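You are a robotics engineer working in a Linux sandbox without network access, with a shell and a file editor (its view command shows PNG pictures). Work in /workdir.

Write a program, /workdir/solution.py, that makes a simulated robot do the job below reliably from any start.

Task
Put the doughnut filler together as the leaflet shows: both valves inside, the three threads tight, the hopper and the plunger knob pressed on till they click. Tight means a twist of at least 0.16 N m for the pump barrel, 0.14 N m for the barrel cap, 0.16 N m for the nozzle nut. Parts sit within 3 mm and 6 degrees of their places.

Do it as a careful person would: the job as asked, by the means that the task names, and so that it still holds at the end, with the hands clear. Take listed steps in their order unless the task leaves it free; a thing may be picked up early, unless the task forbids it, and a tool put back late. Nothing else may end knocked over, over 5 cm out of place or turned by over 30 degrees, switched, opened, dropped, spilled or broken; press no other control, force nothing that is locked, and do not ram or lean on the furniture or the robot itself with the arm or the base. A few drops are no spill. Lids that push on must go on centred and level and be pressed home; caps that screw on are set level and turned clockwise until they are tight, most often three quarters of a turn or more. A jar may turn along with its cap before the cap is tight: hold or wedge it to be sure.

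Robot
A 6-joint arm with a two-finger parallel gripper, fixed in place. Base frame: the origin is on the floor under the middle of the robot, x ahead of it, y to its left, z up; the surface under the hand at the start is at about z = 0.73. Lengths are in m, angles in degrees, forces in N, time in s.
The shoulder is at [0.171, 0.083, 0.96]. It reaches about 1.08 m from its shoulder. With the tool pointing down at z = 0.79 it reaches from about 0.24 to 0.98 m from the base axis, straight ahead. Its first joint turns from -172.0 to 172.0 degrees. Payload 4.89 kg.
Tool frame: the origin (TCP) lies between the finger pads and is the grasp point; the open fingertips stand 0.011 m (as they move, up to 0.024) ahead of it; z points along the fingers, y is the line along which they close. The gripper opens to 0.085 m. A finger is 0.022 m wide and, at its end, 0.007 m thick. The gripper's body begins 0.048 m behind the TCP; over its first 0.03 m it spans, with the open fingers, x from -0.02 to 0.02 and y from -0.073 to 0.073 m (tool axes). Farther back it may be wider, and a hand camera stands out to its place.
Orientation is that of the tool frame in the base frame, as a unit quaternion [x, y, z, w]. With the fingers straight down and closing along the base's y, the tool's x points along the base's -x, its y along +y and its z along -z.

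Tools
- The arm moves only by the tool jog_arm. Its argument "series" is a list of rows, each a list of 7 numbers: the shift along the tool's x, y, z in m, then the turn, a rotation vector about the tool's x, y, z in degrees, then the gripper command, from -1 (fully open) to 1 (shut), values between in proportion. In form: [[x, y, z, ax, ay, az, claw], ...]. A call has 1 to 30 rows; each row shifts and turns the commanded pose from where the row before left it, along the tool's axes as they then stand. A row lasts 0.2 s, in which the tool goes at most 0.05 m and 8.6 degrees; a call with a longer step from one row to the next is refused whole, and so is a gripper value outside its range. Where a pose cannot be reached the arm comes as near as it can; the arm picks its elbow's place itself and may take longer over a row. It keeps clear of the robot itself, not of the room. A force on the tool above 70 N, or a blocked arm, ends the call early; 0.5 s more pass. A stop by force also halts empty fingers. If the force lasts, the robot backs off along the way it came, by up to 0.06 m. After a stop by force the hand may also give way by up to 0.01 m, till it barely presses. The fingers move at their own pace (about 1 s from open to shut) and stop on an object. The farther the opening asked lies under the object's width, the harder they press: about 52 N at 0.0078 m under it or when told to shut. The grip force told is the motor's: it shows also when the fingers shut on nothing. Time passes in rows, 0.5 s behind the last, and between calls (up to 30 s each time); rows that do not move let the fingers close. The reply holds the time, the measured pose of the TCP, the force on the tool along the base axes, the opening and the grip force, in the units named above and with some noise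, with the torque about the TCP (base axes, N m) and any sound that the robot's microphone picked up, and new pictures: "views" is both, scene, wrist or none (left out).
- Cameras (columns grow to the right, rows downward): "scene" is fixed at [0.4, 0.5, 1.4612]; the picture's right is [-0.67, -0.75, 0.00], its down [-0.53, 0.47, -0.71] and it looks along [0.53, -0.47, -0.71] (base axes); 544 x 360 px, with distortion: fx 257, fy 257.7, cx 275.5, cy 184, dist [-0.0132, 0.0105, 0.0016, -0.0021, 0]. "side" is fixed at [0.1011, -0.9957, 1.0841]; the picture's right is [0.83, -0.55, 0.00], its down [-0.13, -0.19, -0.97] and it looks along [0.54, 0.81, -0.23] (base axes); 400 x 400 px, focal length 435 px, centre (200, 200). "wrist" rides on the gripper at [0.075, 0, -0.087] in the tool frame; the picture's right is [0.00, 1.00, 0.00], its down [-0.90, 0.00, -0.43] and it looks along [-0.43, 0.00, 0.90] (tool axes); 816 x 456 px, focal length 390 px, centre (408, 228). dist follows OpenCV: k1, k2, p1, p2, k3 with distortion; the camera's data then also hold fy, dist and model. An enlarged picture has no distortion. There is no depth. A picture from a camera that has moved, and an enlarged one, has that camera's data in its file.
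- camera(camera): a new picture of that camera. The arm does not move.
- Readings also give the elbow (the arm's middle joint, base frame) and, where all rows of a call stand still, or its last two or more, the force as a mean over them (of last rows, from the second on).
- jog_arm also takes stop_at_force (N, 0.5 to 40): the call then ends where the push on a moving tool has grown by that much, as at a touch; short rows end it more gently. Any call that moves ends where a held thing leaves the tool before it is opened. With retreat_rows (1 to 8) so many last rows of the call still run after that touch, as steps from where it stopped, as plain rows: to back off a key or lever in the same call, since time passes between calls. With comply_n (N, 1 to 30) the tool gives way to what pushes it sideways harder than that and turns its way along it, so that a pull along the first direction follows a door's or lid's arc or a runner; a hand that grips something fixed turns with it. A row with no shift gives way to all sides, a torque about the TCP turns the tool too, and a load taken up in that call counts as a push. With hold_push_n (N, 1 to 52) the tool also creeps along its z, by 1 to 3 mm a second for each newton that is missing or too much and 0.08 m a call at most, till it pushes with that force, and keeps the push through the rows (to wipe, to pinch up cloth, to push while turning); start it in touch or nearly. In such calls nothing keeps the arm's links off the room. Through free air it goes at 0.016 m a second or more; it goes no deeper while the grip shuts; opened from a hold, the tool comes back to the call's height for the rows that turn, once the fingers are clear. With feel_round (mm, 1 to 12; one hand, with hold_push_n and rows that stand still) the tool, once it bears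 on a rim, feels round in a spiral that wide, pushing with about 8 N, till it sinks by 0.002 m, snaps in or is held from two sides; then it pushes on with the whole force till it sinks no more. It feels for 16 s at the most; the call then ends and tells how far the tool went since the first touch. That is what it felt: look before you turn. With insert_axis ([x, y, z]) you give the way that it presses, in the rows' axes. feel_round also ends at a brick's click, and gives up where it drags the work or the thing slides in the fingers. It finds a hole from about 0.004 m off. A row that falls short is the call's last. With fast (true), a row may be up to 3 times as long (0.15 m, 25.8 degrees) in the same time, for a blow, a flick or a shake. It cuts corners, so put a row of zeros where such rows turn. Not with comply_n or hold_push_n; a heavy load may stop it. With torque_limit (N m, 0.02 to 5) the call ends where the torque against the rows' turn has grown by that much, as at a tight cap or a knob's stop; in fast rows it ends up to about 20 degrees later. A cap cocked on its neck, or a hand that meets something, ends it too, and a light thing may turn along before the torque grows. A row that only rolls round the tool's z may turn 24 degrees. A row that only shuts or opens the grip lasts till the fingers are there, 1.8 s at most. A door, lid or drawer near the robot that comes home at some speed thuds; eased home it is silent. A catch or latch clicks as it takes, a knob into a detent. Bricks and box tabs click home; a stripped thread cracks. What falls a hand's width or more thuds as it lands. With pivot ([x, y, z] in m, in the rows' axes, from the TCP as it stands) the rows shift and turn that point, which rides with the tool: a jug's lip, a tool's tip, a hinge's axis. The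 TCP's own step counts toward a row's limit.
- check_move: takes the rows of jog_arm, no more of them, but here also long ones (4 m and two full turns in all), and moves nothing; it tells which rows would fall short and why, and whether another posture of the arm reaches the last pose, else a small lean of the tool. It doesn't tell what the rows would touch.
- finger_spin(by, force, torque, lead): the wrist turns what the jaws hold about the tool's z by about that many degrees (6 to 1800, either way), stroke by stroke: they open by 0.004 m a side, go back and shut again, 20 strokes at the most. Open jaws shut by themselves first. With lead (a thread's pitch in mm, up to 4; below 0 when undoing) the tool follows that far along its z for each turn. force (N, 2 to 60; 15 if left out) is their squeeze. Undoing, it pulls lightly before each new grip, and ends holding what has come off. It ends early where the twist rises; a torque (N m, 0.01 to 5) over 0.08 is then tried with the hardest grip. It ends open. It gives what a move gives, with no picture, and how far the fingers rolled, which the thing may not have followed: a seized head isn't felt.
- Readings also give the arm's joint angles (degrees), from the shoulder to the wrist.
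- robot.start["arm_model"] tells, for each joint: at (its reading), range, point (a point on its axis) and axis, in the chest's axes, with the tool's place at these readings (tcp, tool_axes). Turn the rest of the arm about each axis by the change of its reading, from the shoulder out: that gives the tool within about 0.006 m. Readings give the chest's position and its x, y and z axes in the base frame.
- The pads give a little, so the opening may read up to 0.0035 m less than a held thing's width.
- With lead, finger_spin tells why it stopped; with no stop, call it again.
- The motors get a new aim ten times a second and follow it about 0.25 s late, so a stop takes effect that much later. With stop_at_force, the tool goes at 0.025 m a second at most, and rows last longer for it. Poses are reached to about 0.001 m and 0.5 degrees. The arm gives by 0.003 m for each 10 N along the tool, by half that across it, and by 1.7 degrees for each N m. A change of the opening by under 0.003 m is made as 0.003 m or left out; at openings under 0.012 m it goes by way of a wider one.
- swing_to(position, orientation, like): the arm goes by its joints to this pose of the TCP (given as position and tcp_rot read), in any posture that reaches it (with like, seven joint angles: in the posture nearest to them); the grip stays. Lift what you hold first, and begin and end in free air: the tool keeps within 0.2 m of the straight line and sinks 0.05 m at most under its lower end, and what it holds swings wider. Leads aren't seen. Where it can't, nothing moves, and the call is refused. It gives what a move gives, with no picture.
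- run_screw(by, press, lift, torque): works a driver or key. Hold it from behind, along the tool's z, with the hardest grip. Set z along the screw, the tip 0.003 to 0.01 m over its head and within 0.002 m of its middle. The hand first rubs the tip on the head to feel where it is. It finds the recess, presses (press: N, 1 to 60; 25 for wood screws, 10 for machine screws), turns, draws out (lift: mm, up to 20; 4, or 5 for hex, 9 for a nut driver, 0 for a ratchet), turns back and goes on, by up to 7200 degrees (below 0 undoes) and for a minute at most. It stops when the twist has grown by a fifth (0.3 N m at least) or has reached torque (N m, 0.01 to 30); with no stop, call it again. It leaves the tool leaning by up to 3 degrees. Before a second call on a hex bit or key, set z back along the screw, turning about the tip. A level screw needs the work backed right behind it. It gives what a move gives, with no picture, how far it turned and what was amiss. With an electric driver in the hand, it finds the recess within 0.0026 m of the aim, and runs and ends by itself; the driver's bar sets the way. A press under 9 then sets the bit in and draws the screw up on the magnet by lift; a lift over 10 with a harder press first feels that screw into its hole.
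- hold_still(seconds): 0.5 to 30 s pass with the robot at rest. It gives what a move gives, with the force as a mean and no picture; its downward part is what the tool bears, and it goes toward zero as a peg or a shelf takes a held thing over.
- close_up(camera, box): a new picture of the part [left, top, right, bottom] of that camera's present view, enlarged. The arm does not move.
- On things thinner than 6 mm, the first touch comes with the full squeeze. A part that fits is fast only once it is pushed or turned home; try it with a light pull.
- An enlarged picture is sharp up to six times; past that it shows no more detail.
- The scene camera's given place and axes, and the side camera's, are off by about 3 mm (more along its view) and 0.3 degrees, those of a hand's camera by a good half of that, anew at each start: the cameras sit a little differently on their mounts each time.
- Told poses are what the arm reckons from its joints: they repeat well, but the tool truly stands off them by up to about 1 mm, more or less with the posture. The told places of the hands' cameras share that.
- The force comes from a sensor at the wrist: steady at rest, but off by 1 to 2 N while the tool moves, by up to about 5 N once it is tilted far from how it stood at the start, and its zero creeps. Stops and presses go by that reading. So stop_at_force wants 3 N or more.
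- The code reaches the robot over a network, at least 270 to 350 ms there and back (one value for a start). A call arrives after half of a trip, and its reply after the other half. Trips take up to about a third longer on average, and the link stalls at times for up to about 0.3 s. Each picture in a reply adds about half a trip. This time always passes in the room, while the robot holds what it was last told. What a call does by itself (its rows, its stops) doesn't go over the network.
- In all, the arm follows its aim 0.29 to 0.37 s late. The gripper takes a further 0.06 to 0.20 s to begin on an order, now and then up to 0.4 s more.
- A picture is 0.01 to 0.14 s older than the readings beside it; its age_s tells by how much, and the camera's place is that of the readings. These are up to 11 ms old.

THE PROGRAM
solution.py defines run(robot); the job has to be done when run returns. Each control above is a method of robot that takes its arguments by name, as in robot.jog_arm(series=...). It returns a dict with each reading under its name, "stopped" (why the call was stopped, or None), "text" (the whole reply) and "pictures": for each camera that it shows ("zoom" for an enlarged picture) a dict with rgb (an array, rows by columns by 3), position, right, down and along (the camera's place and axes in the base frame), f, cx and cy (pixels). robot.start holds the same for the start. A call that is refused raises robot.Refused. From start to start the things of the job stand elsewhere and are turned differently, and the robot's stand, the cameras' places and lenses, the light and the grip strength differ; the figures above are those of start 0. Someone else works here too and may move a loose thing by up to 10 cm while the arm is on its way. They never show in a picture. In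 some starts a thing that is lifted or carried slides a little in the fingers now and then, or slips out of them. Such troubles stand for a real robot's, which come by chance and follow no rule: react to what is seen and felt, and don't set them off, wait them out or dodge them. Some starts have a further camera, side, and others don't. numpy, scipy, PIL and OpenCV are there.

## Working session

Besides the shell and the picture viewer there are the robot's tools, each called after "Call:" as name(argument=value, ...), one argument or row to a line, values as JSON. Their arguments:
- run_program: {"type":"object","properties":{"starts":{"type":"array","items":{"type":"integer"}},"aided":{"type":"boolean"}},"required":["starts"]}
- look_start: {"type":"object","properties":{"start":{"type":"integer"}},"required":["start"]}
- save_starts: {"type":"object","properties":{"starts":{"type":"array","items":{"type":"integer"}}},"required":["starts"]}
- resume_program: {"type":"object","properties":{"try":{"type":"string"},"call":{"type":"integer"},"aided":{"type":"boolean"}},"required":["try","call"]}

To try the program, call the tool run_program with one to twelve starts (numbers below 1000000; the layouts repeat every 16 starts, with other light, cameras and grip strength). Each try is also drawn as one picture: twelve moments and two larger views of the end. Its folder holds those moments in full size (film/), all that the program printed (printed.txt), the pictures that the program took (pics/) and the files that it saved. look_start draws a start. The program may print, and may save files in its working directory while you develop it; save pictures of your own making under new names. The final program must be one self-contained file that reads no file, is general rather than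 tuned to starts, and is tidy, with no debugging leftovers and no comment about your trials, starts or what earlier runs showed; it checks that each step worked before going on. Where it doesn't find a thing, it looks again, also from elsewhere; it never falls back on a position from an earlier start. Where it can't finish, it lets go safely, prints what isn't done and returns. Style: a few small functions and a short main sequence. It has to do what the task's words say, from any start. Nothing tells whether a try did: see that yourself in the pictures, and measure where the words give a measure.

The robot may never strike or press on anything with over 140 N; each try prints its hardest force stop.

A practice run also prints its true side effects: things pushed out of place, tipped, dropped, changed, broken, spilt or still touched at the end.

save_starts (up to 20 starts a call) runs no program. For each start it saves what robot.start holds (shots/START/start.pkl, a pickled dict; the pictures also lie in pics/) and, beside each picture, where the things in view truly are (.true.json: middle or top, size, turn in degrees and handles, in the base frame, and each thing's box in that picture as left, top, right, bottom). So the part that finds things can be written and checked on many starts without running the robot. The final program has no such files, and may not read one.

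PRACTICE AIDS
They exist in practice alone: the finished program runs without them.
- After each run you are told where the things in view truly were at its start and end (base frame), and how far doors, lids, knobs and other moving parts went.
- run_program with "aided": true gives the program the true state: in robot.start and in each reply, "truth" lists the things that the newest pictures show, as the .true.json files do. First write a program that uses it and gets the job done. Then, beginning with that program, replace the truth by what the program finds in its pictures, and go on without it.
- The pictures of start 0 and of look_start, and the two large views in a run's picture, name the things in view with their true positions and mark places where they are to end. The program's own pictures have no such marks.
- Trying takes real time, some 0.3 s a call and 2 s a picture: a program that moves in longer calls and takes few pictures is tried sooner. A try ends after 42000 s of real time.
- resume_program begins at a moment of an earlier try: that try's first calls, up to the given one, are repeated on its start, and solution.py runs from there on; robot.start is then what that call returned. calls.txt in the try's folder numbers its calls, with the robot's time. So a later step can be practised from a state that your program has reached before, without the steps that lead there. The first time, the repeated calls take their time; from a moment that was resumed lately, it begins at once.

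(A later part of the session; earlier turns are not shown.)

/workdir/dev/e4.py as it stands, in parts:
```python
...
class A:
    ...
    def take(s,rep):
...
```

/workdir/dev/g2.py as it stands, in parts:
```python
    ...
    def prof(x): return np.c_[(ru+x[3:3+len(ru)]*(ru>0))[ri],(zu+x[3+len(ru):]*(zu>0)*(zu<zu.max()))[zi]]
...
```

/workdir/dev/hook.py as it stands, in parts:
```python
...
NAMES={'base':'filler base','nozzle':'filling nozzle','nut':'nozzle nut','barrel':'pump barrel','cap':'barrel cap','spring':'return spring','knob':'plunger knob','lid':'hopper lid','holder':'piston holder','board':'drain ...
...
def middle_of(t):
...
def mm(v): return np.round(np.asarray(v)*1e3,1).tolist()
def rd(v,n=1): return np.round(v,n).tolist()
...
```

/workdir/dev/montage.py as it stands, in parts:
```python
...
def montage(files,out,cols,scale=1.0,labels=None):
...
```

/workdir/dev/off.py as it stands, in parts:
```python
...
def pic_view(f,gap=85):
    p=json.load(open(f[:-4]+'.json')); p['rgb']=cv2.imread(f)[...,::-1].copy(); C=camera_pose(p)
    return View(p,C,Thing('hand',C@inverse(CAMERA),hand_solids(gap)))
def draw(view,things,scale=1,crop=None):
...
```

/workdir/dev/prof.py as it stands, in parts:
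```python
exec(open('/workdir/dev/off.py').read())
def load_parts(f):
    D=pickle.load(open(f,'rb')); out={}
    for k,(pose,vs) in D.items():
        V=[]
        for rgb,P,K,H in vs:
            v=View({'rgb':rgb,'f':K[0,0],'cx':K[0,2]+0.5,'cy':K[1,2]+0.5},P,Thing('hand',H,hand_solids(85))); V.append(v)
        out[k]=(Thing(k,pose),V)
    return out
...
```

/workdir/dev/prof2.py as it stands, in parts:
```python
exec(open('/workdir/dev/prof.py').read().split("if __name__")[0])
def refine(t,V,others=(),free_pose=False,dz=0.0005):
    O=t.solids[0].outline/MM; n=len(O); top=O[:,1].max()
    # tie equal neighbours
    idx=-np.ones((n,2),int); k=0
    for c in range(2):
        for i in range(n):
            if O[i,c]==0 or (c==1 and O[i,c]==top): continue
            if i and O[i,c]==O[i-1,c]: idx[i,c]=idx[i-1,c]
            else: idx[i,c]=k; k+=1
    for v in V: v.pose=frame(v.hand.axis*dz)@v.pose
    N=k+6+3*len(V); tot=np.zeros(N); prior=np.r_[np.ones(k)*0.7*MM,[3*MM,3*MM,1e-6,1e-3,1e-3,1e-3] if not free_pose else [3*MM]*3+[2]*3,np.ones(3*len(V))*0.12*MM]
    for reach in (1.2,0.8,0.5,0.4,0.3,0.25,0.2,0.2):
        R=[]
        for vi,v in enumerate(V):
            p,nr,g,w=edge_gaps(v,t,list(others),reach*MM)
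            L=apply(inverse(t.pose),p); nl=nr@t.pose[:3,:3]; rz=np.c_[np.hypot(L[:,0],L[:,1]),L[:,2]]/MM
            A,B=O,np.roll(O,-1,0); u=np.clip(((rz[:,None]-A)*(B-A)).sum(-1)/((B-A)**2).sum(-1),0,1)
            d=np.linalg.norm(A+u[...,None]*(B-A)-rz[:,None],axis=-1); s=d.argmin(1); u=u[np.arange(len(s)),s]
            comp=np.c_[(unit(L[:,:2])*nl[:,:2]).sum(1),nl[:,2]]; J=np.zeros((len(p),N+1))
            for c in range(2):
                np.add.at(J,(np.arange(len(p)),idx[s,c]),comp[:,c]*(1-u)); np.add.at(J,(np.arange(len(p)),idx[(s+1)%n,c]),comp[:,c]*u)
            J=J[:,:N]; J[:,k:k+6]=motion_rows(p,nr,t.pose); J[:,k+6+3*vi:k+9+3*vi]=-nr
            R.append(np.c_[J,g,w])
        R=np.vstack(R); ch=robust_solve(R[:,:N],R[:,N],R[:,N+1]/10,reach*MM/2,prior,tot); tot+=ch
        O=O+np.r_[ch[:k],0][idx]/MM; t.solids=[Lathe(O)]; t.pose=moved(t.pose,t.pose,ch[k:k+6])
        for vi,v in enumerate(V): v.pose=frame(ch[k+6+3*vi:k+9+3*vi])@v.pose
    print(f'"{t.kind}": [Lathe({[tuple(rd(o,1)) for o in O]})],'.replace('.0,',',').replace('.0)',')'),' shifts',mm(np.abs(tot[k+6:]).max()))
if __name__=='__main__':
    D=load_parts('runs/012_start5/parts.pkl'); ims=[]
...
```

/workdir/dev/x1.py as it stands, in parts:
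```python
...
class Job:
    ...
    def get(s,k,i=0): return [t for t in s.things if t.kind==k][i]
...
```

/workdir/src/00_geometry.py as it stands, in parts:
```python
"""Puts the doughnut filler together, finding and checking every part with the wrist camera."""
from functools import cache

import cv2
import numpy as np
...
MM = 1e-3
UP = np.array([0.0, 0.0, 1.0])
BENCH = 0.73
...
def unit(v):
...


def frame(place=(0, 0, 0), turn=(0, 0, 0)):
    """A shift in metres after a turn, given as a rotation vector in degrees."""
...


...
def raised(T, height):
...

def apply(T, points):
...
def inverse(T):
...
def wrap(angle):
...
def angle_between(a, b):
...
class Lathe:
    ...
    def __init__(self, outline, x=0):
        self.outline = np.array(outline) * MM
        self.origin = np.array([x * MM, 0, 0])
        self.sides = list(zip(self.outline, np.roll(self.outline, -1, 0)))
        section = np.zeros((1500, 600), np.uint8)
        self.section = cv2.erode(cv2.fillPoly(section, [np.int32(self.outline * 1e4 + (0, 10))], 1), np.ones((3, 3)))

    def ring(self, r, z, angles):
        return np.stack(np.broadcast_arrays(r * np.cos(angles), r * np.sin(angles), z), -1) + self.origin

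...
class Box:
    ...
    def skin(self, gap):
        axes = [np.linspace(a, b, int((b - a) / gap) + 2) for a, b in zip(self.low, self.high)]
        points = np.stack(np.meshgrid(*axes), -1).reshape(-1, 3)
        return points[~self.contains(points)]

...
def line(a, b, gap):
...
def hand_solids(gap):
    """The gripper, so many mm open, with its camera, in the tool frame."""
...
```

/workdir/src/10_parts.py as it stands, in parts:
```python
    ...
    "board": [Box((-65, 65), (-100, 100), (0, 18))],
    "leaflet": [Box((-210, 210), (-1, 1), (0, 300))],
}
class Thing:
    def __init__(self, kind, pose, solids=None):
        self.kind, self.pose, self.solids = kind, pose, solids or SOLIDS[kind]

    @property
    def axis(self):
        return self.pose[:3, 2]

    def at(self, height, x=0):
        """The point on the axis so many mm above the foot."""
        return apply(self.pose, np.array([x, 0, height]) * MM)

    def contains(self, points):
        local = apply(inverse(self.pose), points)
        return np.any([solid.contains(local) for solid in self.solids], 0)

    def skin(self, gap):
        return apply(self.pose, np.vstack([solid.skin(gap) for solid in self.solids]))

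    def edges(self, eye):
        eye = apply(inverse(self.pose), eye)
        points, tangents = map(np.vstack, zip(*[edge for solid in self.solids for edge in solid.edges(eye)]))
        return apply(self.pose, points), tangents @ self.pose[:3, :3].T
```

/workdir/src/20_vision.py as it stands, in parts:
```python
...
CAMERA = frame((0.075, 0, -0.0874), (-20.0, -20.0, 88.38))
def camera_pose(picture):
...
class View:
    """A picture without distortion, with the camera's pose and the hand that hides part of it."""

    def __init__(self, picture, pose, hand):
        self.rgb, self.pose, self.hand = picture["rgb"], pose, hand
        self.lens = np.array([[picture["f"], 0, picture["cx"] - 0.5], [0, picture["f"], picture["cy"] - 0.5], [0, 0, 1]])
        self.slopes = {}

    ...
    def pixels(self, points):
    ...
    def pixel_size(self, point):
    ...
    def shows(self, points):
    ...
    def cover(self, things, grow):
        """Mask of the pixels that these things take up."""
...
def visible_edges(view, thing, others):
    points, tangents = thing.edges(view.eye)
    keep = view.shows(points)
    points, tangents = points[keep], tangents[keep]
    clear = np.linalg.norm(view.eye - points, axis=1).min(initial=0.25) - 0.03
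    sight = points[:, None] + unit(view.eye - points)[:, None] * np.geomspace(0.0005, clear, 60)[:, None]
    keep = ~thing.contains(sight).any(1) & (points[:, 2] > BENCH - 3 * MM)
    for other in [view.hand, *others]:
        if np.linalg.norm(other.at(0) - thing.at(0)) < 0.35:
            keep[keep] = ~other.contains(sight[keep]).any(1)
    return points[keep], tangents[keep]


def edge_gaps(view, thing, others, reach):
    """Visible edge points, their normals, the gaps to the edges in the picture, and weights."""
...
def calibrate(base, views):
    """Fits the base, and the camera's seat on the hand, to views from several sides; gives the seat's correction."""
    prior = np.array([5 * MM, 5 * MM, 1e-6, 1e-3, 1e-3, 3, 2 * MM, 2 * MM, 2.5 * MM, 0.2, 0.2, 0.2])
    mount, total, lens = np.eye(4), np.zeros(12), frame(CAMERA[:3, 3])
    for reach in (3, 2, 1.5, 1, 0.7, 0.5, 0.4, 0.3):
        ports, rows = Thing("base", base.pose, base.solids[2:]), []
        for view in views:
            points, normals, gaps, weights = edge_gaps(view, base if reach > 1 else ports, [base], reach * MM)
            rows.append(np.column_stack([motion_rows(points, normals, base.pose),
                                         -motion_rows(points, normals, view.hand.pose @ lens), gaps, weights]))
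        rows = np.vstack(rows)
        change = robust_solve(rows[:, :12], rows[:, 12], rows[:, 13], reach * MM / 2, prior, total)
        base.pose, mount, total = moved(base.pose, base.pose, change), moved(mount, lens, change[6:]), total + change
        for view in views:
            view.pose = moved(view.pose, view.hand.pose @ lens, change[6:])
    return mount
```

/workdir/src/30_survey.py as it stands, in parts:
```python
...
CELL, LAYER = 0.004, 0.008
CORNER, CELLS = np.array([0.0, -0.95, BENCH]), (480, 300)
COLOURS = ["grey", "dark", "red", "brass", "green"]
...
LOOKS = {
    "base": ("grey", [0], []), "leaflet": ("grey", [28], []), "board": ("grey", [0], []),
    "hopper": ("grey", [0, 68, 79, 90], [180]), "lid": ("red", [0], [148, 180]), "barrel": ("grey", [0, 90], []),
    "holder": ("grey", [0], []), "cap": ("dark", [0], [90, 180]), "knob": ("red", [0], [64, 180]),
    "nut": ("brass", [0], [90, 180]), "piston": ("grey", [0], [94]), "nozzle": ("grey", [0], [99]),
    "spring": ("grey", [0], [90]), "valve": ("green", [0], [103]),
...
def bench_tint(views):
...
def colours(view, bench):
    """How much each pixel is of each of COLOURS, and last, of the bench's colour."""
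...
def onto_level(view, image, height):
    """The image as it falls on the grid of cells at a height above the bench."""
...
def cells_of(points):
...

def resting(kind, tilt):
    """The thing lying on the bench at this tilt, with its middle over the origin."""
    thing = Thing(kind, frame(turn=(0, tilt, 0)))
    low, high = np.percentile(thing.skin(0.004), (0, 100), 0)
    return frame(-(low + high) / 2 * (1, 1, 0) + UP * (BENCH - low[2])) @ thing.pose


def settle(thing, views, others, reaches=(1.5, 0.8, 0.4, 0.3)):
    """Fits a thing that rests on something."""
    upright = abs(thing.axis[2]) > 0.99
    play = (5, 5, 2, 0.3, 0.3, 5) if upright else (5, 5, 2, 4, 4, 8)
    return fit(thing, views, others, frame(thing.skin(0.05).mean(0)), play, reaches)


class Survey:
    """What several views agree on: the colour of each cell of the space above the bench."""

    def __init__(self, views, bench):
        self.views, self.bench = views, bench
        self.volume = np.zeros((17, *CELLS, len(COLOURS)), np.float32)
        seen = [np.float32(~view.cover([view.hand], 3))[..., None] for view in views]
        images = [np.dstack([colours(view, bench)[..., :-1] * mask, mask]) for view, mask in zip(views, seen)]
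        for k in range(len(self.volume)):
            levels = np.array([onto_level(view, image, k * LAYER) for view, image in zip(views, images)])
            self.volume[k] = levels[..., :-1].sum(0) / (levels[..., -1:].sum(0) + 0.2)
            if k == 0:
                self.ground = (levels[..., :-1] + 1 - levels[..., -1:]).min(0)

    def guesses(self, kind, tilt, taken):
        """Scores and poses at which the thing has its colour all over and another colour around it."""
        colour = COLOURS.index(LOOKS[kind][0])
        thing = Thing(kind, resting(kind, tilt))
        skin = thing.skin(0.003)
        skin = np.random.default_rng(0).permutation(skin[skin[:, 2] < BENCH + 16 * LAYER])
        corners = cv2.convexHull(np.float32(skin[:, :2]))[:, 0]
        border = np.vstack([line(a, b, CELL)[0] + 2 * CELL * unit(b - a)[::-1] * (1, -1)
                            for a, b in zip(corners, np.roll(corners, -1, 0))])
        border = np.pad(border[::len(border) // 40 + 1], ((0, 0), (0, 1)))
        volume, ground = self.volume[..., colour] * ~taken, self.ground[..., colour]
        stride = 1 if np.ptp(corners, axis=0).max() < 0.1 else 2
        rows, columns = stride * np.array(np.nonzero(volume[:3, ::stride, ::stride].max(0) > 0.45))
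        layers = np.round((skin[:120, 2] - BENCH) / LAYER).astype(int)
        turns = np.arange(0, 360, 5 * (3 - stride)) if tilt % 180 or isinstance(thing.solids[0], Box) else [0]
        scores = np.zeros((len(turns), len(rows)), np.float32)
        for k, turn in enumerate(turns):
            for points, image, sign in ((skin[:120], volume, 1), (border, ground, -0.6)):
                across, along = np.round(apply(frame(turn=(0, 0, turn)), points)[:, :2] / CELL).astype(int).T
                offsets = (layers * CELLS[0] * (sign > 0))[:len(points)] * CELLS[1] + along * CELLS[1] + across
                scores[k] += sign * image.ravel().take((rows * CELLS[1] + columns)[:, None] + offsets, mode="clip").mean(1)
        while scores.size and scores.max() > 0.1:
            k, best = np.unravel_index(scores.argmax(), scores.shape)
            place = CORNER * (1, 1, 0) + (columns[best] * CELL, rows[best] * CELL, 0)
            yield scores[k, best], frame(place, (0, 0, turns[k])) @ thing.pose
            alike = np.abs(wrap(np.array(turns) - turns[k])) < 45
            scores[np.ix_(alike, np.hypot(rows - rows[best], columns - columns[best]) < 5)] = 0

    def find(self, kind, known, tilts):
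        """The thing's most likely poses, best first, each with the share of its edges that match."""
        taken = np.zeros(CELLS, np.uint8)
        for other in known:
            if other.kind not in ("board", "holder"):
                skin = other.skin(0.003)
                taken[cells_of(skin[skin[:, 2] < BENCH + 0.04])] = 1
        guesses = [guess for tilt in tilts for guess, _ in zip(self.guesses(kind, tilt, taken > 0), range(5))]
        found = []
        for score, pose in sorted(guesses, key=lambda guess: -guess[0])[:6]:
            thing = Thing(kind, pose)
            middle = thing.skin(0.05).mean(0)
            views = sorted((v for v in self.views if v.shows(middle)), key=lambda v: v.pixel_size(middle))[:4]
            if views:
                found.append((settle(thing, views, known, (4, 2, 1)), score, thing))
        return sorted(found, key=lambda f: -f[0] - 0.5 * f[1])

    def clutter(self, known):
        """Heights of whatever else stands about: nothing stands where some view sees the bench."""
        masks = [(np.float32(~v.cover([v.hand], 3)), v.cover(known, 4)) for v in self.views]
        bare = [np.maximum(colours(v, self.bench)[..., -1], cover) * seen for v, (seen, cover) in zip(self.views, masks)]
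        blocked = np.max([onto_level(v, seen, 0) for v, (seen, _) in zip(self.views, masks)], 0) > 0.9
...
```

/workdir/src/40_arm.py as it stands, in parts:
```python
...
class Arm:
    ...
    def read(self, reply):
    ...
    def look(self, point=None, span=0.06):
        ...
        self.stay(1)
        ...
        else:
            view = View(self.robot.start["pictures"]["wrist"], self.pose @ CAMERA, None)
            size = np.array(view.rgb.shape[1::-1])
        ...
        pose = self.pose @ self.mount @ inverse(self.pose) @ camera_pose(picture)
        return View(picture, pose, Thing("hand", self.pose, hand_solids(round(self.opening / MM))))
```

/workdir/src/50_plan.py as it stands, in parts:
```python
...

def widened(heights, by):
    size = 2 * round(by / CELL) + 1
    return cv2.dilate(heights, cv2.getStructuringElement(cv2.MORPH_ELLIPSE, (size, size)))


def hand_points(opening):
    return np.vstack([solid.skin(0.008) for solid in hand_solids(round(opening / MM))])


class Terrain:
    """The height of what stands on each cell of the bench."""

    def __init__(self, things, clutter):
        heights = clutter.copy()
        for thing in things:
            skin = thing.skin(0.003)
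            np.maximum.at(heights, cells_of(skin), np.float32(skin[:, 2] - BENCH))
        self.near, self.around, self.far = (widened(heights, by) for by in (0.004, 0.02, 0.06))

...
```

View /workdir/tmp/a.png

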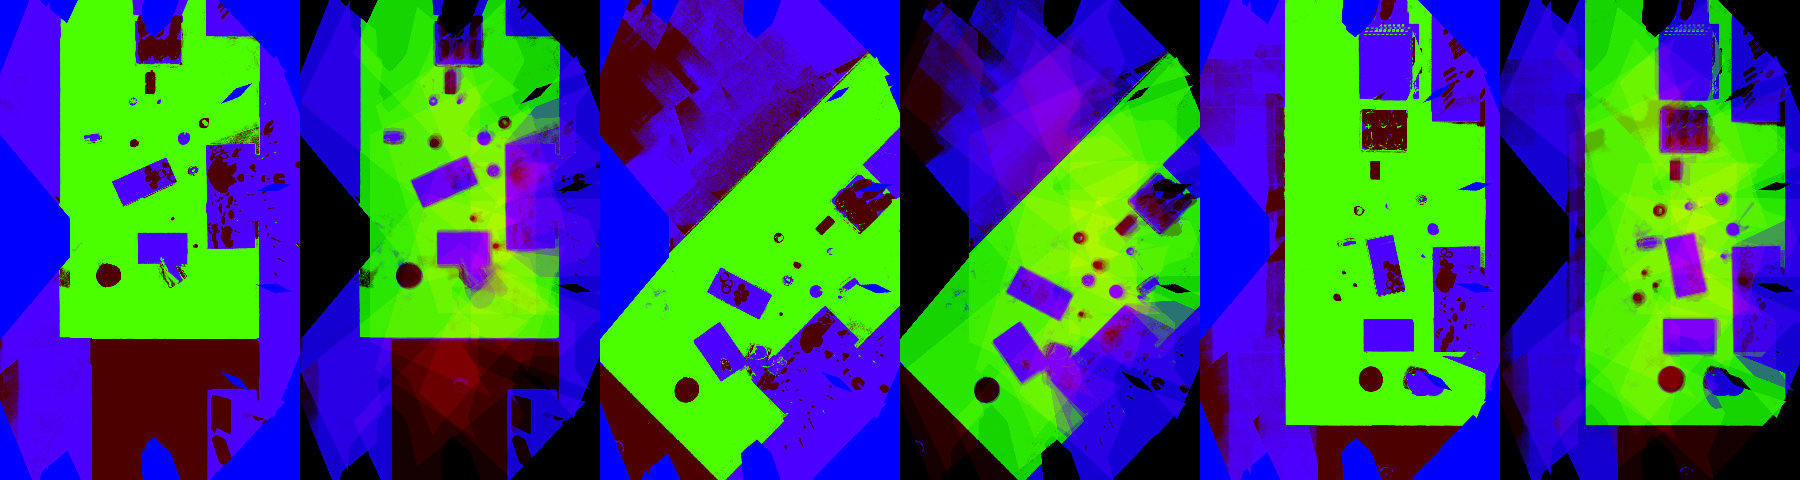

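```bash
cd /workdir && python3 - <<'E'
s=open('src/30_survey.py').read()
i=s.index('class Survey:')
s=s[:i]+'''class Survey:
    """What several views agree on: the colour of each cell of the space above the bench."""

    def __init__(self, views, bench):
        self.views = views
        self.volume = np.zeros((len(COLOURS), 17, *CELLS), np.float32)
        seen = [np.float32(~view.cover(view.hand, 4))[..., None] for view in views]
        self.images = [np.dstack([colours(view, bench) * mask, mask]) for view, mask in zip(views, seen)]
        for k in range(self.volume.shape[1]):
            levels = np.array([onto_level(view, image, k * LAYER) for view, image in zip(views, self.images)])
            self.volume[:, k] = np.moveaxis(levels[..., :-2].sum(0) / (levels[..., -1:].sum(0) + 0.2), -1, 0)
            if k == 0:
                self.bare, self.seen = np.moveaxis(levels[..., -2:].max(0), -1, 0)

    def guesses(self, kind, tilt, known):
        """Scores and poses at which the thing has its colour all over and the bench around it."""
        thing = Thing(kind, resting(kind, tilt))
        skin = thing.skin(0.003)
        skin = np.random.default_rng(0).permutation(skin[skin[:, 2] < BENCH + 16 * LAYER])
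        corners = cv2.convexHull(np.float32(skin[:, :2]))[:, 0]
        border = np.vstack([line(a, b, CELL)[0] + 2 * CELL * unit(b - a)[::-1] * (1, -1)
                            for a, b in zip(corners, np.roll(corners, -1, 0))])
        border = np.pad(border[::len(border) // 40 + 1], ((0, 0), (0, 1)), constant_values=BENCH)
        heights = height_map(known, np.zeros(CELLS, np.float32))
        free = heights < np.arange(self.volume.shape[1])[:, None, None] * LAYER + 0.001
        volume = self.volume[COLOURS.index(LOOKS[kind][0])] * (free | (kind == "hopper") & (heights < 0.02))
        hidden = 1 - np.maximum(self.bare, (heights > 0) * np.float32(0.8))
        stride = 1 if np.ptp(corners, axis=0).max() < 0.1 else 2
        likely = (volume[:4].max(0) > 0.4) & (widened(self.bare, 0.1) > 0.9)
        rows, columns = stride * np.array(np.nonzero(likely[::stride, ::stride]))
        turns = np.arange(0, 360, 5 * (3 - stride)) if tilt % 180 or isinstance(thing.solids[0], Box) else np.zeros(1)
        scores = np.zeros((len(turns), len(rows)), np.float32)
        for k, turn in enumerate(turns):
            for points, image, weight in ((skin[:120], volume, 1), (border, hidden, -0.7)):
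                steps = np.round(apply(frame(-UP * BENCH, (0, 0, turn)), points) / (CELL, CELL, LAYER))
                offsets = np.int32(steps @ (1, CELLS[1], CELLS[0] * CELLS[1]))
                scores[k] += weight * image.take(np.int32(rows * CELLS[1] + columns)[:, None] + offsets, mode="clip").mean(1)
        while scores.size and scores.max() > 0.1:
            k, best = np.unravel_index(scores.argmax(), scores.shape)
            place = CORNER * (1, 1, 0) + (columns[best] * CELL, rows[best] * CELL, 0)
            yield scores[k, best], frame(place, (0, 0, turns[k])) @ thing.pose
            scores[np.ix_(np.abs(wrap(turns - turns[k])) < 45, np.hypot(rows - rows[best], columns - columns[best]) < 5)] = 0

    def match(self, thing, known):
        """Fits the thing to the nearest views; tells the share of its edges that match."""
        views = sorted((v for v in self.views if v.shows(thing.middle)), key=lambda v: v.pixel_size(thing.middle))[:4]
        return settle(thing, views, known, (4, 2, 1)) if views else 0

    def find(self, kind, known, tilts, hints=()):
        """The best matching thing of this kind, and how well it matches."""
        guesses = [guess for tilt in tilts for guess in islice(self.guesses(kind, tilt, known), 4)]
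        things = [Thing(kind, pose) for pose in [*hints, *(pose for _, pose in sorted(guesses, key=lambda g: -g[0])[:7])]]
        self.dbg = sorted([(self.match(thing, known), i, thing) for i, thing in enumerate(things)], key=lambda f: -f[0])
        return (self.dbg[0][2], self.dbg[0][0]) if things else (None, 0)

    def clutter(self, known):
        """Heights of whatever else stands about: nothing stands where some view sees the bench or a known thing."""
        bare = [np.maximum(image[..., -2], view.cover(known, 4) * image[..., -1]) for view, image in zip(self.views, self.images)]
        top = np.argwhere(cv2.erode(self.bare, np.ones((5, 5))) > 0.9)[:, ::-1]
        blocked = self.seen > 0.9
        for mask, points in ((0, [*top, cells_of(np.zeros(3))[::-1]]), (1, top)):
            pass
        floor = hull_mask([*top, cells_of(np.zeros(3))[::-1]]) & ~hull_mask(top)
        blocked &= ~floor & (widened(np.float32(hull_mask(top)), 0.06) > 0)
        tall = cv2.blur(self.volume[0, 0], (9, 9)) > 0.5
        heights = np.zeros(CELLS, np.float32)
        for height in np.arange(0, 0.3, 0.015):
            blocked &= np.max([onto_level(view, image, height) for view, image in zip(self.views, bare)], 0) < 0.5
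            heights += 0.015 * (blocked & (tall | (height < 0.085)))
        return cv2.morphologyEx(heights, cv2.MORPH_OPEN, np.ones((3, 3)))


def hull_mask(cells):
    return cv2.fillConvexPoly(np.zeros(CELLS, np.uint8), cv2.convexHull(np.int32(cells)), 1) > 0
'''
s=s.replace('''        for mask, points in ((0, [*top, cells_of(np.zeros(3))[::-1]]), (1, top)):
            pass
''','')
s=s.replace('''def resting(kind, tilt):''','''def widened(heights, by):
    size = 2 * round(by / CELL) + 1
    return cv2.dilate(heights, cv2.getStructuringElement(cv2.MORPH_ELLIPSE, (size, size)))


def height_map(things, ground):
    heights = ground.copy()
    for thing in things:
        skin = thing.skin(0.003)
        np.maximum.at(heights, cells_of(skin), np.float32(skin[:, 2] - BENCH))
    return heights


def resting(kind, tilt):''')
s=s.replace("frame(thing.skin(0.05).mean(0)), play","frame(thing.middle), play")
open('src/30_survey.py','w').write(s)
s=open('src/50_plan.py').read()
s=s.replace('''def widened(heights, by):
    size = 2 * round(by / CELL) + 1
    return cv2.dilate(heights, cv2.getStructuringElement(cv2.MORPH_ELLIPSE, (size, size)))


''','').replace('''        heights = clutter.copy()
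        for thing in things:
            skin = thing.skin(0.003)
            np.maximum.at(heights, cells_of(skin), np.float32(skin[:, 2] - BENCH))
''','''        heights = height_map(things, clutter)
''')
open('src/50_plan.py','w').write(s)
s=open('src/00_geometry.py').read().replace('from functools import cache\n','from functools import cache\nfrom itertools import islice\n')
open('src/00_geometry.py','w').write(s)
s=open('src/10_parts.py').read()
s=s.replace('''    def at(self, height, x=0):''','''    @property
    def middle(self):
        skin = self.solids[0].skin(0.05)
        return apply(self.pose, (skin.min(0) + skin.max(0)) / 2 * ((0, 0, 1) if isinstance(self.solids[0], Lathe) else 1))

    def at(self, height, x=0):''')
open('src/10_parts.py','w').write(s)
s=open('src/20_vision.py').read()
s=s.replace("""    def __init__(self, picture, pose, hand):
        self.rgb, self.pose, self.hand = picture["rgb"], pose, hand""","""    def __init__(self, picture, pose, hand=()):
        self.rgb, self.pose, self.hand = picture["rgb"], pose, hand""")
s=s.replace("for other in [view.hand, *others]:","for other in [*view.hand[:1], *others]:").replace("view.hand.pose","view.hand[0].pose")
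open('src/20_vision.py','w').write(s)
s=open('src/40_arm.py').read()
s=s.replace("self.pose @ CAMERA, None)","self.pose @ CAMERA)").replace('''        return View(picture, pose, Thing("hand", self.pose, hand_solids(round(self.opening / MM))))''','''        hand = [Thing("hand", self.pose, hand_solids(round(self.opening / MM)))]
        return View(picture, pose, hand + ([Thing(self.held.kind, self.held.pose)] if self.held else []))''')
open('src/40_arm.py','w').write(s)
for f in ('dev/off.py','dev/prof.py'):
    s=open(f).read().replace("Thing('hand',C@inverse(CAMERA),hand_solids(gap))","[Thing('hand',C@inverse(CAMERA),hand_solids(gap))]").replace("Thing('hand',H,hand_solids(85))","[Thing('hand',H,hand_solids(85))]"); open(f,'w').write(s)
s=open('dev/prof2.py').read().replace('v.hand.axis','v.hand[0].axis'); open('dev/prof2.py','w').write(s)
E
cat > dev/t_survey.py <<'E'
exec(open('/workdir/dev/off.py').read())
def load(f):
    o,T=pickle.load(open(f,'rb'))
    return [View(p,camera_pose(p),[Thing('hand',H,hand_solids(85))]) for H,p in o],T
if __name__=='__main__':
  for n in sys.argv[1:]:
    views,T=load(glob.glob(f'runs/007_start{n}/survey.pkl')[0]); t0=time.time()
    S=Survey(views,bench_tint(views)); known=[]; s=f'{n} '
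    for kind in list(LOOKS)+['valve']:
        hints=[raised(t.pose,0.004) for t in known if t.kind=='holder' and kind=='piston']
        t,sc=S.find(kind,known,LOOKS[kind][1],hints)
        if not t: s+=f'|{kind} NONE'; continue
        known.append(t); m=middle_of(t)
        tr=[x for x in T if x['name']==NAMES.get(kind,kind)] or ([x for x in T if x['name']=='piston'] if kind=='holder' else [])
        e=min([np.linalg.norm((m-x['centre'])[:2]) for x in tr])*1e3 if tr else -1
        alt=[f for f in S.dbg[1:] if np.linalg.norm(middle_of(f[2])-m)>0.012 or (angle_between(f[2].axis,t.axis)>20 and kind!='barrel') or (kind=='base' and f[2].pose[:3,0]@t.pose[:3,0]<0)]
        s+=f'|{kind[:4]} '+(f'!{e:.0f}mm ' if e>4 else '')+f'{sc*100:.0f}'+(f'/{alt[0][0]*100:.0f}' if alt else '')+(f'#{S.dbg[0][1]}' if S.dbg[0][1]>2 else '')
    print(s,f'{time.time()-t0:.0f}s',flush=True)
    pickle.dump([(t.kind,t.pose) for t in known],open(f'tmp/known{n}.pkl','wb'))
    H=S.clutter(known); K=height_map(known,H*0); cv2.imwrite(f'tmp/h{n}.png',np.uint8(np.clip(np.dstack([H*800+60*(H>0),S.bare*60,K*800+60*(K>0)]),0,255)))
E
export OMP_NUM_THREADS=1; (python3 dev/t_survey.py 32 33 36 37 38 39 > tmp/s1.txt &  python3 dev/t_survey.py 40 41 42 45 46 47 > tmp/s2.txt; wait); cat tmp/s1.txt tmp/s2.txt; python3 dev/montage.py tmp/a.png 6 1 tmp/h??.png
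```

```text
32 |base 37/30|leaf !110mm 20/18#3|boar 52/24|hopp 31/14|lid 57/9|barr !5mm 37/15|hold 52/24|cap 58/13|knob !4mm 56/20|nut 33/18|pist 45/13|nozz !5mm 51/25|spri !5mm 47/18|valv 47/40|valv 40/21 12s
33 |base 55/28|leaf !255mm 16/12#3|boar 60/31|hopp !139mm 13/10|lid 67/9|barr 44/15|hold 69/19|cap 66/15|knob 61/18|nut 72/22|pist 58/23|nozz 53/19|spri 50/16|valv 43/41|valv 41/13 11s
36 |base 59/29|leaf !172mm 25/23#3|boar 64/36|hopp !125mm 17/11#5|lid 59/14|barr !4mm 39/14|hold 64/27|cap 59/18|knob 54/16|nut 66/13|pist 62/18|nozz 56/20#3|spri 46/21|valv 53/49|valv 49/19 13s
37 |base 42/27|leaf !341mm 15/12|boar 74/43|hopp !7mm 28/17|lid 68/9|barr 45/23|hold 68/29|cap 71/18|knob 68/13|nut 80/25|pist 58/15|nozz 38/23|spri 48/22|valv 56/53|valv 53/15 12s
38 |base 47/30|leaf !103mm 23/23|boar 74/41|hopp !272mm 18/14|lid 62/17|barr 41/29|hold 53/30|cap 72/22|knob 65/19|nut 69/16|pist 48/26|nozz !243mm 30/28|spri !488mm 40/29|valv 61/50|valv 50/40 13s
39 |base 39/23|leaf !346mm 20/17|boar 60/37|hopp !7mm 19/17#5|lid 50/12|barr 44/15|hold 68/24|cap 62/19|knob 62/17|nut 70/9|pist 52/26|nozz 55/15|spri !665mm 19/17|valv 52/51|valv 51/16 12s
40 |base !6mm 34/23|leaf !176mm 18/17#3|boar 56/40|hopp !102mm 13/11|lid 49/9|barr 31/15|hold 35/24|cap 55/16|knob 62/11|nut 57/18|pist 31/29|nozz !4mm 52/19|spri 51/15|valv 36/35|valv 35/18 12s
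41 |base !4mm 60/28|leaf !326mm 17/17|boar 62/42|hopp 21/16|lid 56/9|barr 42/27|hold 69/25|cap 62/18|knob 60/16|nut 48/22|pist 54/28|nozz 49/28|spri 46/28|valv 53/48|valv 48/34 10s
42 |base 60/34|leaf !372mm 14/12|boar 78/47|hopp !168mm 16/14#6|lid 80/9|barr 52/23|hold 68/27|cap 62/20|knob 68/20|nut 71/25|pist 53/20|nozz !106mm 17/16|spri 69/23|valv 60/60|valv 60/21 12s
45 |base 52/31|leaf !319mm 15/13|boar 77/49|hopp !305mm 18/18|lid 64/11|barr 50/27|hold 65/22|cap 71/18|knob 66/16|nut 81/22|pist 49/23|nozz 67/26#3|spri 60/27|valv 62/54|valv 54/30 12s
46 |base 34/30|leaf !407mm 20/14|boar 60/40|hopp !24mm 19/16#6|lid 61/11|barr !6mm 22/18#5|hold 49/20|cap 61/15|knob 69/13|nut 69/20|pist 44/21|nozz 51/14|spri 53/14|valv 46/46|valv 46/18 12s
47 |base !4mm 34/22|leaf !383mm 0/0|boar 75/39|hopp !185mm 19/14|lid 51/16|barr !442mm 16/14#3|hold 70/21|cap 71/15|knob 70/18|nut 76/18|pist 61/19|nozz !232mm 28/16|spri 49/25|valv 61/21|valv !7mm 21/20#3 10s
```

View /workdir/tmp/a.png

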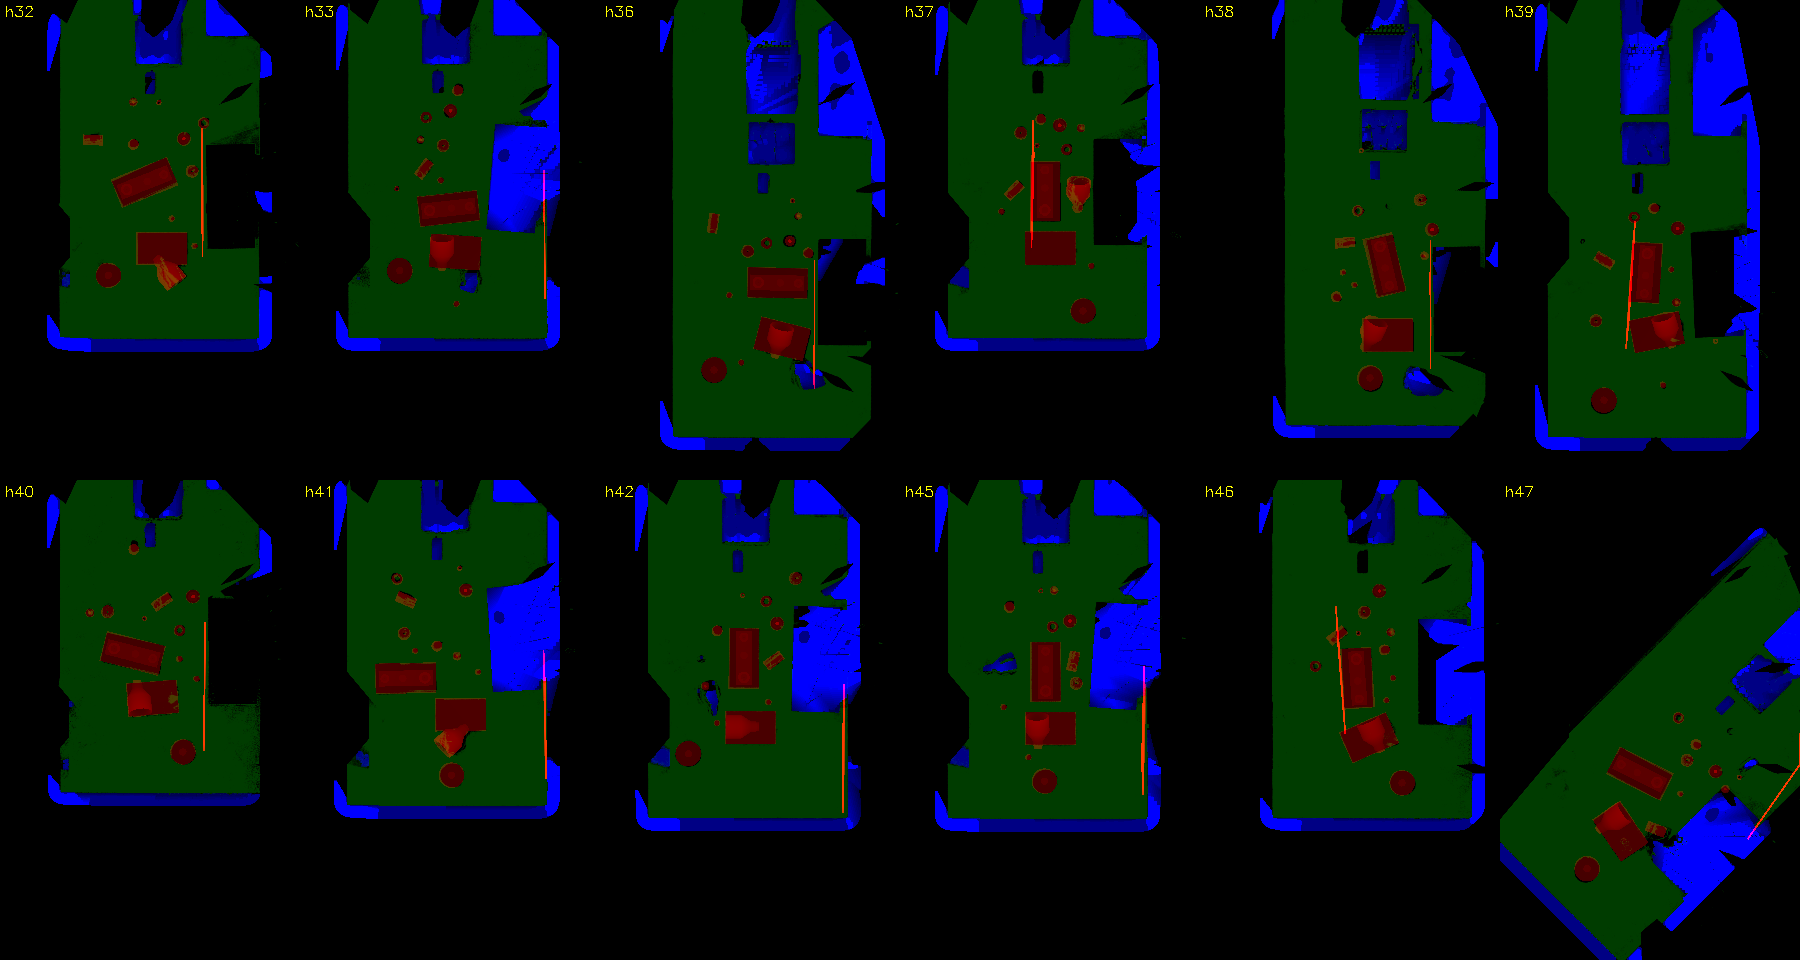

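```bash
cd /workdir && sed -i 's/"leaflet": \[Box((-210, 210), (-1, 1), (0, 300))\]/"leaflet": [Box((-1, 1), (-210, 210), (0, 300))]/' src/10_parts.py && python3 - <<'E'
exec(open('/workdir/dev/t_survey.py').read().split("if __name__=='__main__':\n  for n")[0])
ims=[]
for n in (32,37,39):
    views,T=load(f'runs/007_start{n}/survey.pkl'); K=[Thing(k,p) for k,p in pickle.load(open(f'tmp/known{n}.pkl','rb'))]
    h=[t for t in K if t.kind=='hopper'][0]; b=[t for t in K if t.kind=='board'][0]
    print(n,mm(h.at(0)),rd(h.axis,2),[ (x['centre'],x['tilt']) for x in T if x['name']=='hopper'],mm(apply(inverse(b.pose),h.at(0))))
    vs=sorted((v for v in views if v.shows(h.middle)),key=lambda v:v.pixel_size(h.middle))[:4]
    ims+=[draw(v,[h,b],2,(h.middle,190)) for v in vs]
montage(ims,'tmp/a.png',4)
E
```

```text
32 [622.0, 78.2, 773.1] [0.62, 0.78, 0.08] [([0.666, 0.129, 0.776], 82)] [36.7, 22.8, 40.2]
37 [708.5, -108.8, 742.6] [0.03, -0.91, 0.41] [([0.704, -0.169, 0.77], 68)] [-149.7, -109.4, 14.0]
39 [685.8, 433.7, 747.5] [-0.27, -0.89, 0.37] [([0.673, 0.38, 0.802], 0)] [67.8, -49.1, 18.5]
```

View /workdir/tmp/a.png

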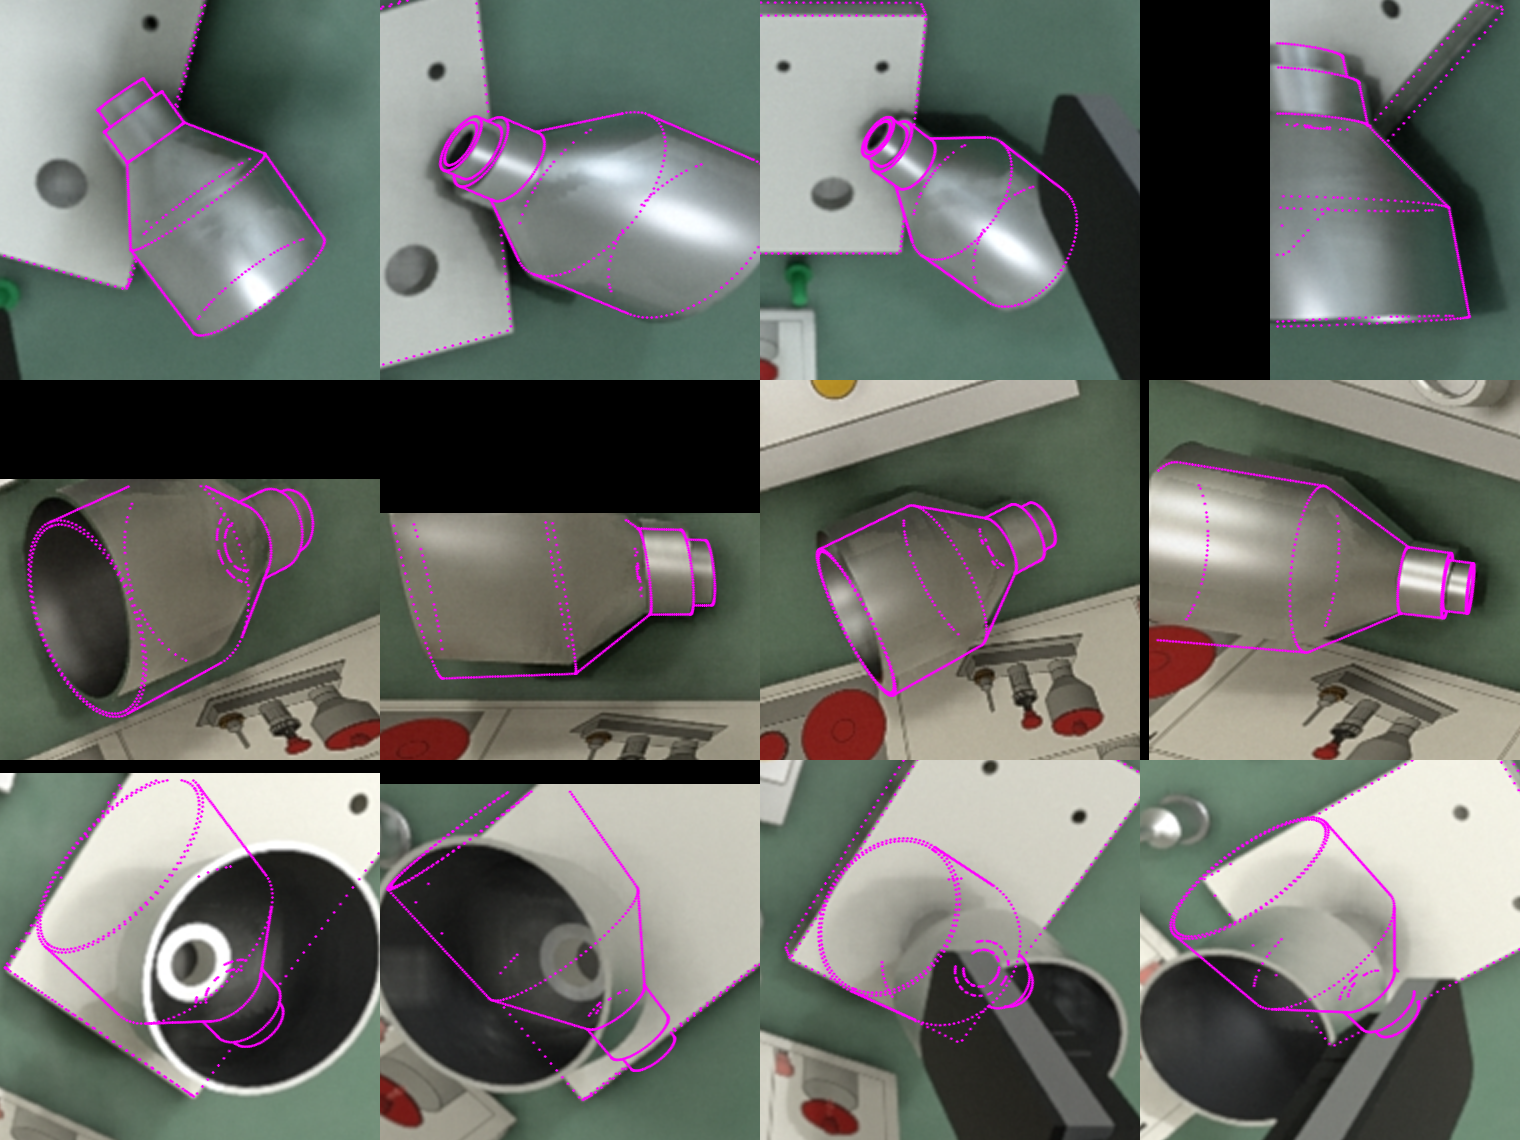

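```bash
cd /workdir && python3 - <<'E'
s=open('src/00_geometry.py').read()
i=s.index("        section = np.zeros"); j=s.index("\n    def ring")
s=s[:i]+s[j:]
i=s.index("    def contains(self, points):\n        p = (points"); j=s.index("    @cache\n    def skin(self, gap):\n        return np.vstack([self.ring")
s=s[:i]+'''    def hides(self, points, eye):
        """Whether the way from each point to the eye crosses the surface."""
        p, d = points - self.origin, eye - points
        hidden = np.zeros(len(p), bool)
        for (r, z), (r2, z2) in self.sides:
            slope = (r2 - r) / (z2 - z or 1e-6)
            radius, growth = r + slope * (p[:, 2] - z), slope * d[:, 2]
            a = d[:, 0] ** 2 + d[:, 1] ** 2 - growth ** 2
            b = p[:, 0] * d[:, 0] + p[:, 1] * d[:, 1] - radius * growth
            square = b ** 2 - a * (p[:, 0] ** 2 + p[:, 1] ** 2 - radius ** 2)
            for t in (-b + np.outer((-1, 1), np.sqrt(np.abs(square)))) / a:
                share = (p[:, 2] + t * d[:, 2] - z) / (z2 - z or 1e-6)
                hidden |= (square > 0) & (t > 0.003) & (t < 1) & (share > 0) & (share < 1)
        return hidden

'''+s[j:]
i=s.index("    def contains(self, points):\n        return ((points"); j=s.index("    @cache\n    def skin(self, gap):\n        axes")
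s=s[:i]+'''    def hides(self, points, eye):
        enters, leaves = np.sort([(self.low - points) / (eye - points), (self.high - points) / (eye - points)], 0)
        return (np.maximum(enters.max(1), 0) + 0.002 < leaves.min(1)) & (leaves.min(1) < 1)

'''+s[j:]
s=s.replace("return points[~self.contains(points)]","return points[((points == self.low) | (points == self.high)).any(1)]")
open('src/00_geometry.py','w').write(s)
s=open('src/10_parts.py').read()
i=s.index("    def contains("); j=s.index("    def skin(")
s=s[:i]+'''    def hides(self, points, eye):
        points, eye = apply(inverse(self.pose), points), apply(inverse(self.pose), eye)
        return np.any([solid.hides(points, eye) for solid in self.solids], 0)

'''+s[j:]
s=s.replace('''    def at(self, height, x=0):''','''    @property
    def size(self):
        return np.ptp(self.solids[0].skin(0.05), axis=0).max()

    def at(self, height, x=0):''')
open('src/10_parts.py','w').write(s)
s=open('src/20_vision.py').read()
i=s.index("    keep = view.shows(points)"); j=s.index("    return points[keep], tangents[keep]")
s=s[:i]+'''    keep = view.shows(points) & (points[:, 2] > BENCH - 3 * MM)
    for other in [thing, *view.hand[:1], *others]:
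        if np.linalg.norm(other.middle - thing.middle) < 0.3:
            keep[keep] = ~other.hides(points[keep], view.eye)
'''+s[j:]
s=s.replace("edge_gaps(view, base if reach > 1 else ports, [base], reach * MM)","edge_gaps(view, base if reach > 1 else ports, [], reach * MM)")
open('src/20_vision.py','w').write(s)
s=open('src/30_survey.py').read()
s=s.replace('''        free = heights < np.arange(self.volume.shape[1])[:, None, None] * LAYER + 0.001
        volume = self.volume[COLOURS.index(LOOKS[kind][0])] * (free | (kind == "hopper") & (heights < 0.02))
''','''        volume = self.volume[COLOURS.index(LOOKS[kind][0])] * np.where(heights > 0, np.float32(0.3), np.float32(1))
''')
s=s.replace("(4, 2, 1)) if views","np.geomspace(2 + min(50 * thing.size, 7), 1, 5)) if views")
open('src/30_survey.py','w').write(s)
E
python3 - <<'E'
exec(open('/workdir/dev/t_survey.py').read().split("if __name__=='__main__':\n  for n")[0])
ims=[]
for n in (39,40,46,47):
    views,T=load(f'runs/007_start{n}/survey.pkl'); K=[Thing(k,p) for k,p in pickle.load(open(f'tmp/known{n}.pkl','rb'))]
    b=[t for t in K if t.kind=='board'][0]
    print(n,[(x['name'],mm(apply(inverse(b.pose),np.array(x['centre'])))) for x in T if x['name']=='hopper' or (n==47 and x['name']=='valve')])
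views,T=load(f'runs/007_start37/survey.pkl'); K=[Thing(k,p) for k,p in pickle.load(open(f'tmp/known37.pkl','rb'))]; b=[t for t in K if t.kind=='board'][0]
v=sorted((v for v in views if v.shows(b.middle)),key=lambda v:v.pixel_size(b.middle))[0]
X,Y=np.meshgrid(np.arange(-65,65,.5),np.arange(-100,100,.5)); im=cv2.remap(v.rgb[...,1],v.pixels(apply(b.pose,np.dstack([X,Y,X*0+18])*MM)),None,1)
n,l,st,c=cv2.connectedComponentsWithStats(np.uint8(im<np.median(im)*0.85))
for k in range(1,n):
    if st[k,4]>60: print(c[k]/2-(65,100),st[k,2:4]/4)
E
```

```text
39 [('hopper', [13.0, -46.8, 73.2])]
40 [('hopper', [14.6, -43.9, 73.7])]
46 [('hopper', [11.9, -45.6, 71.6])]
47 [('valve', [-8.8, 42.1, 19.6]), ('valve', [282.8, 12.9, 16.2]), ('hopper', [88.3, 104.0, 42.4])]
[ 39.47393365 -99.72511848] [28.75  0.75]
[ 12.80206057 -44.97908211] [16.5  15.75]
[50.18152571 30.65253975] [17.75 74.  ]
[-65.    20.75] [ 0.25 21.  ]
[-24.98652695  61.94011976] [5.25 5.25]
```

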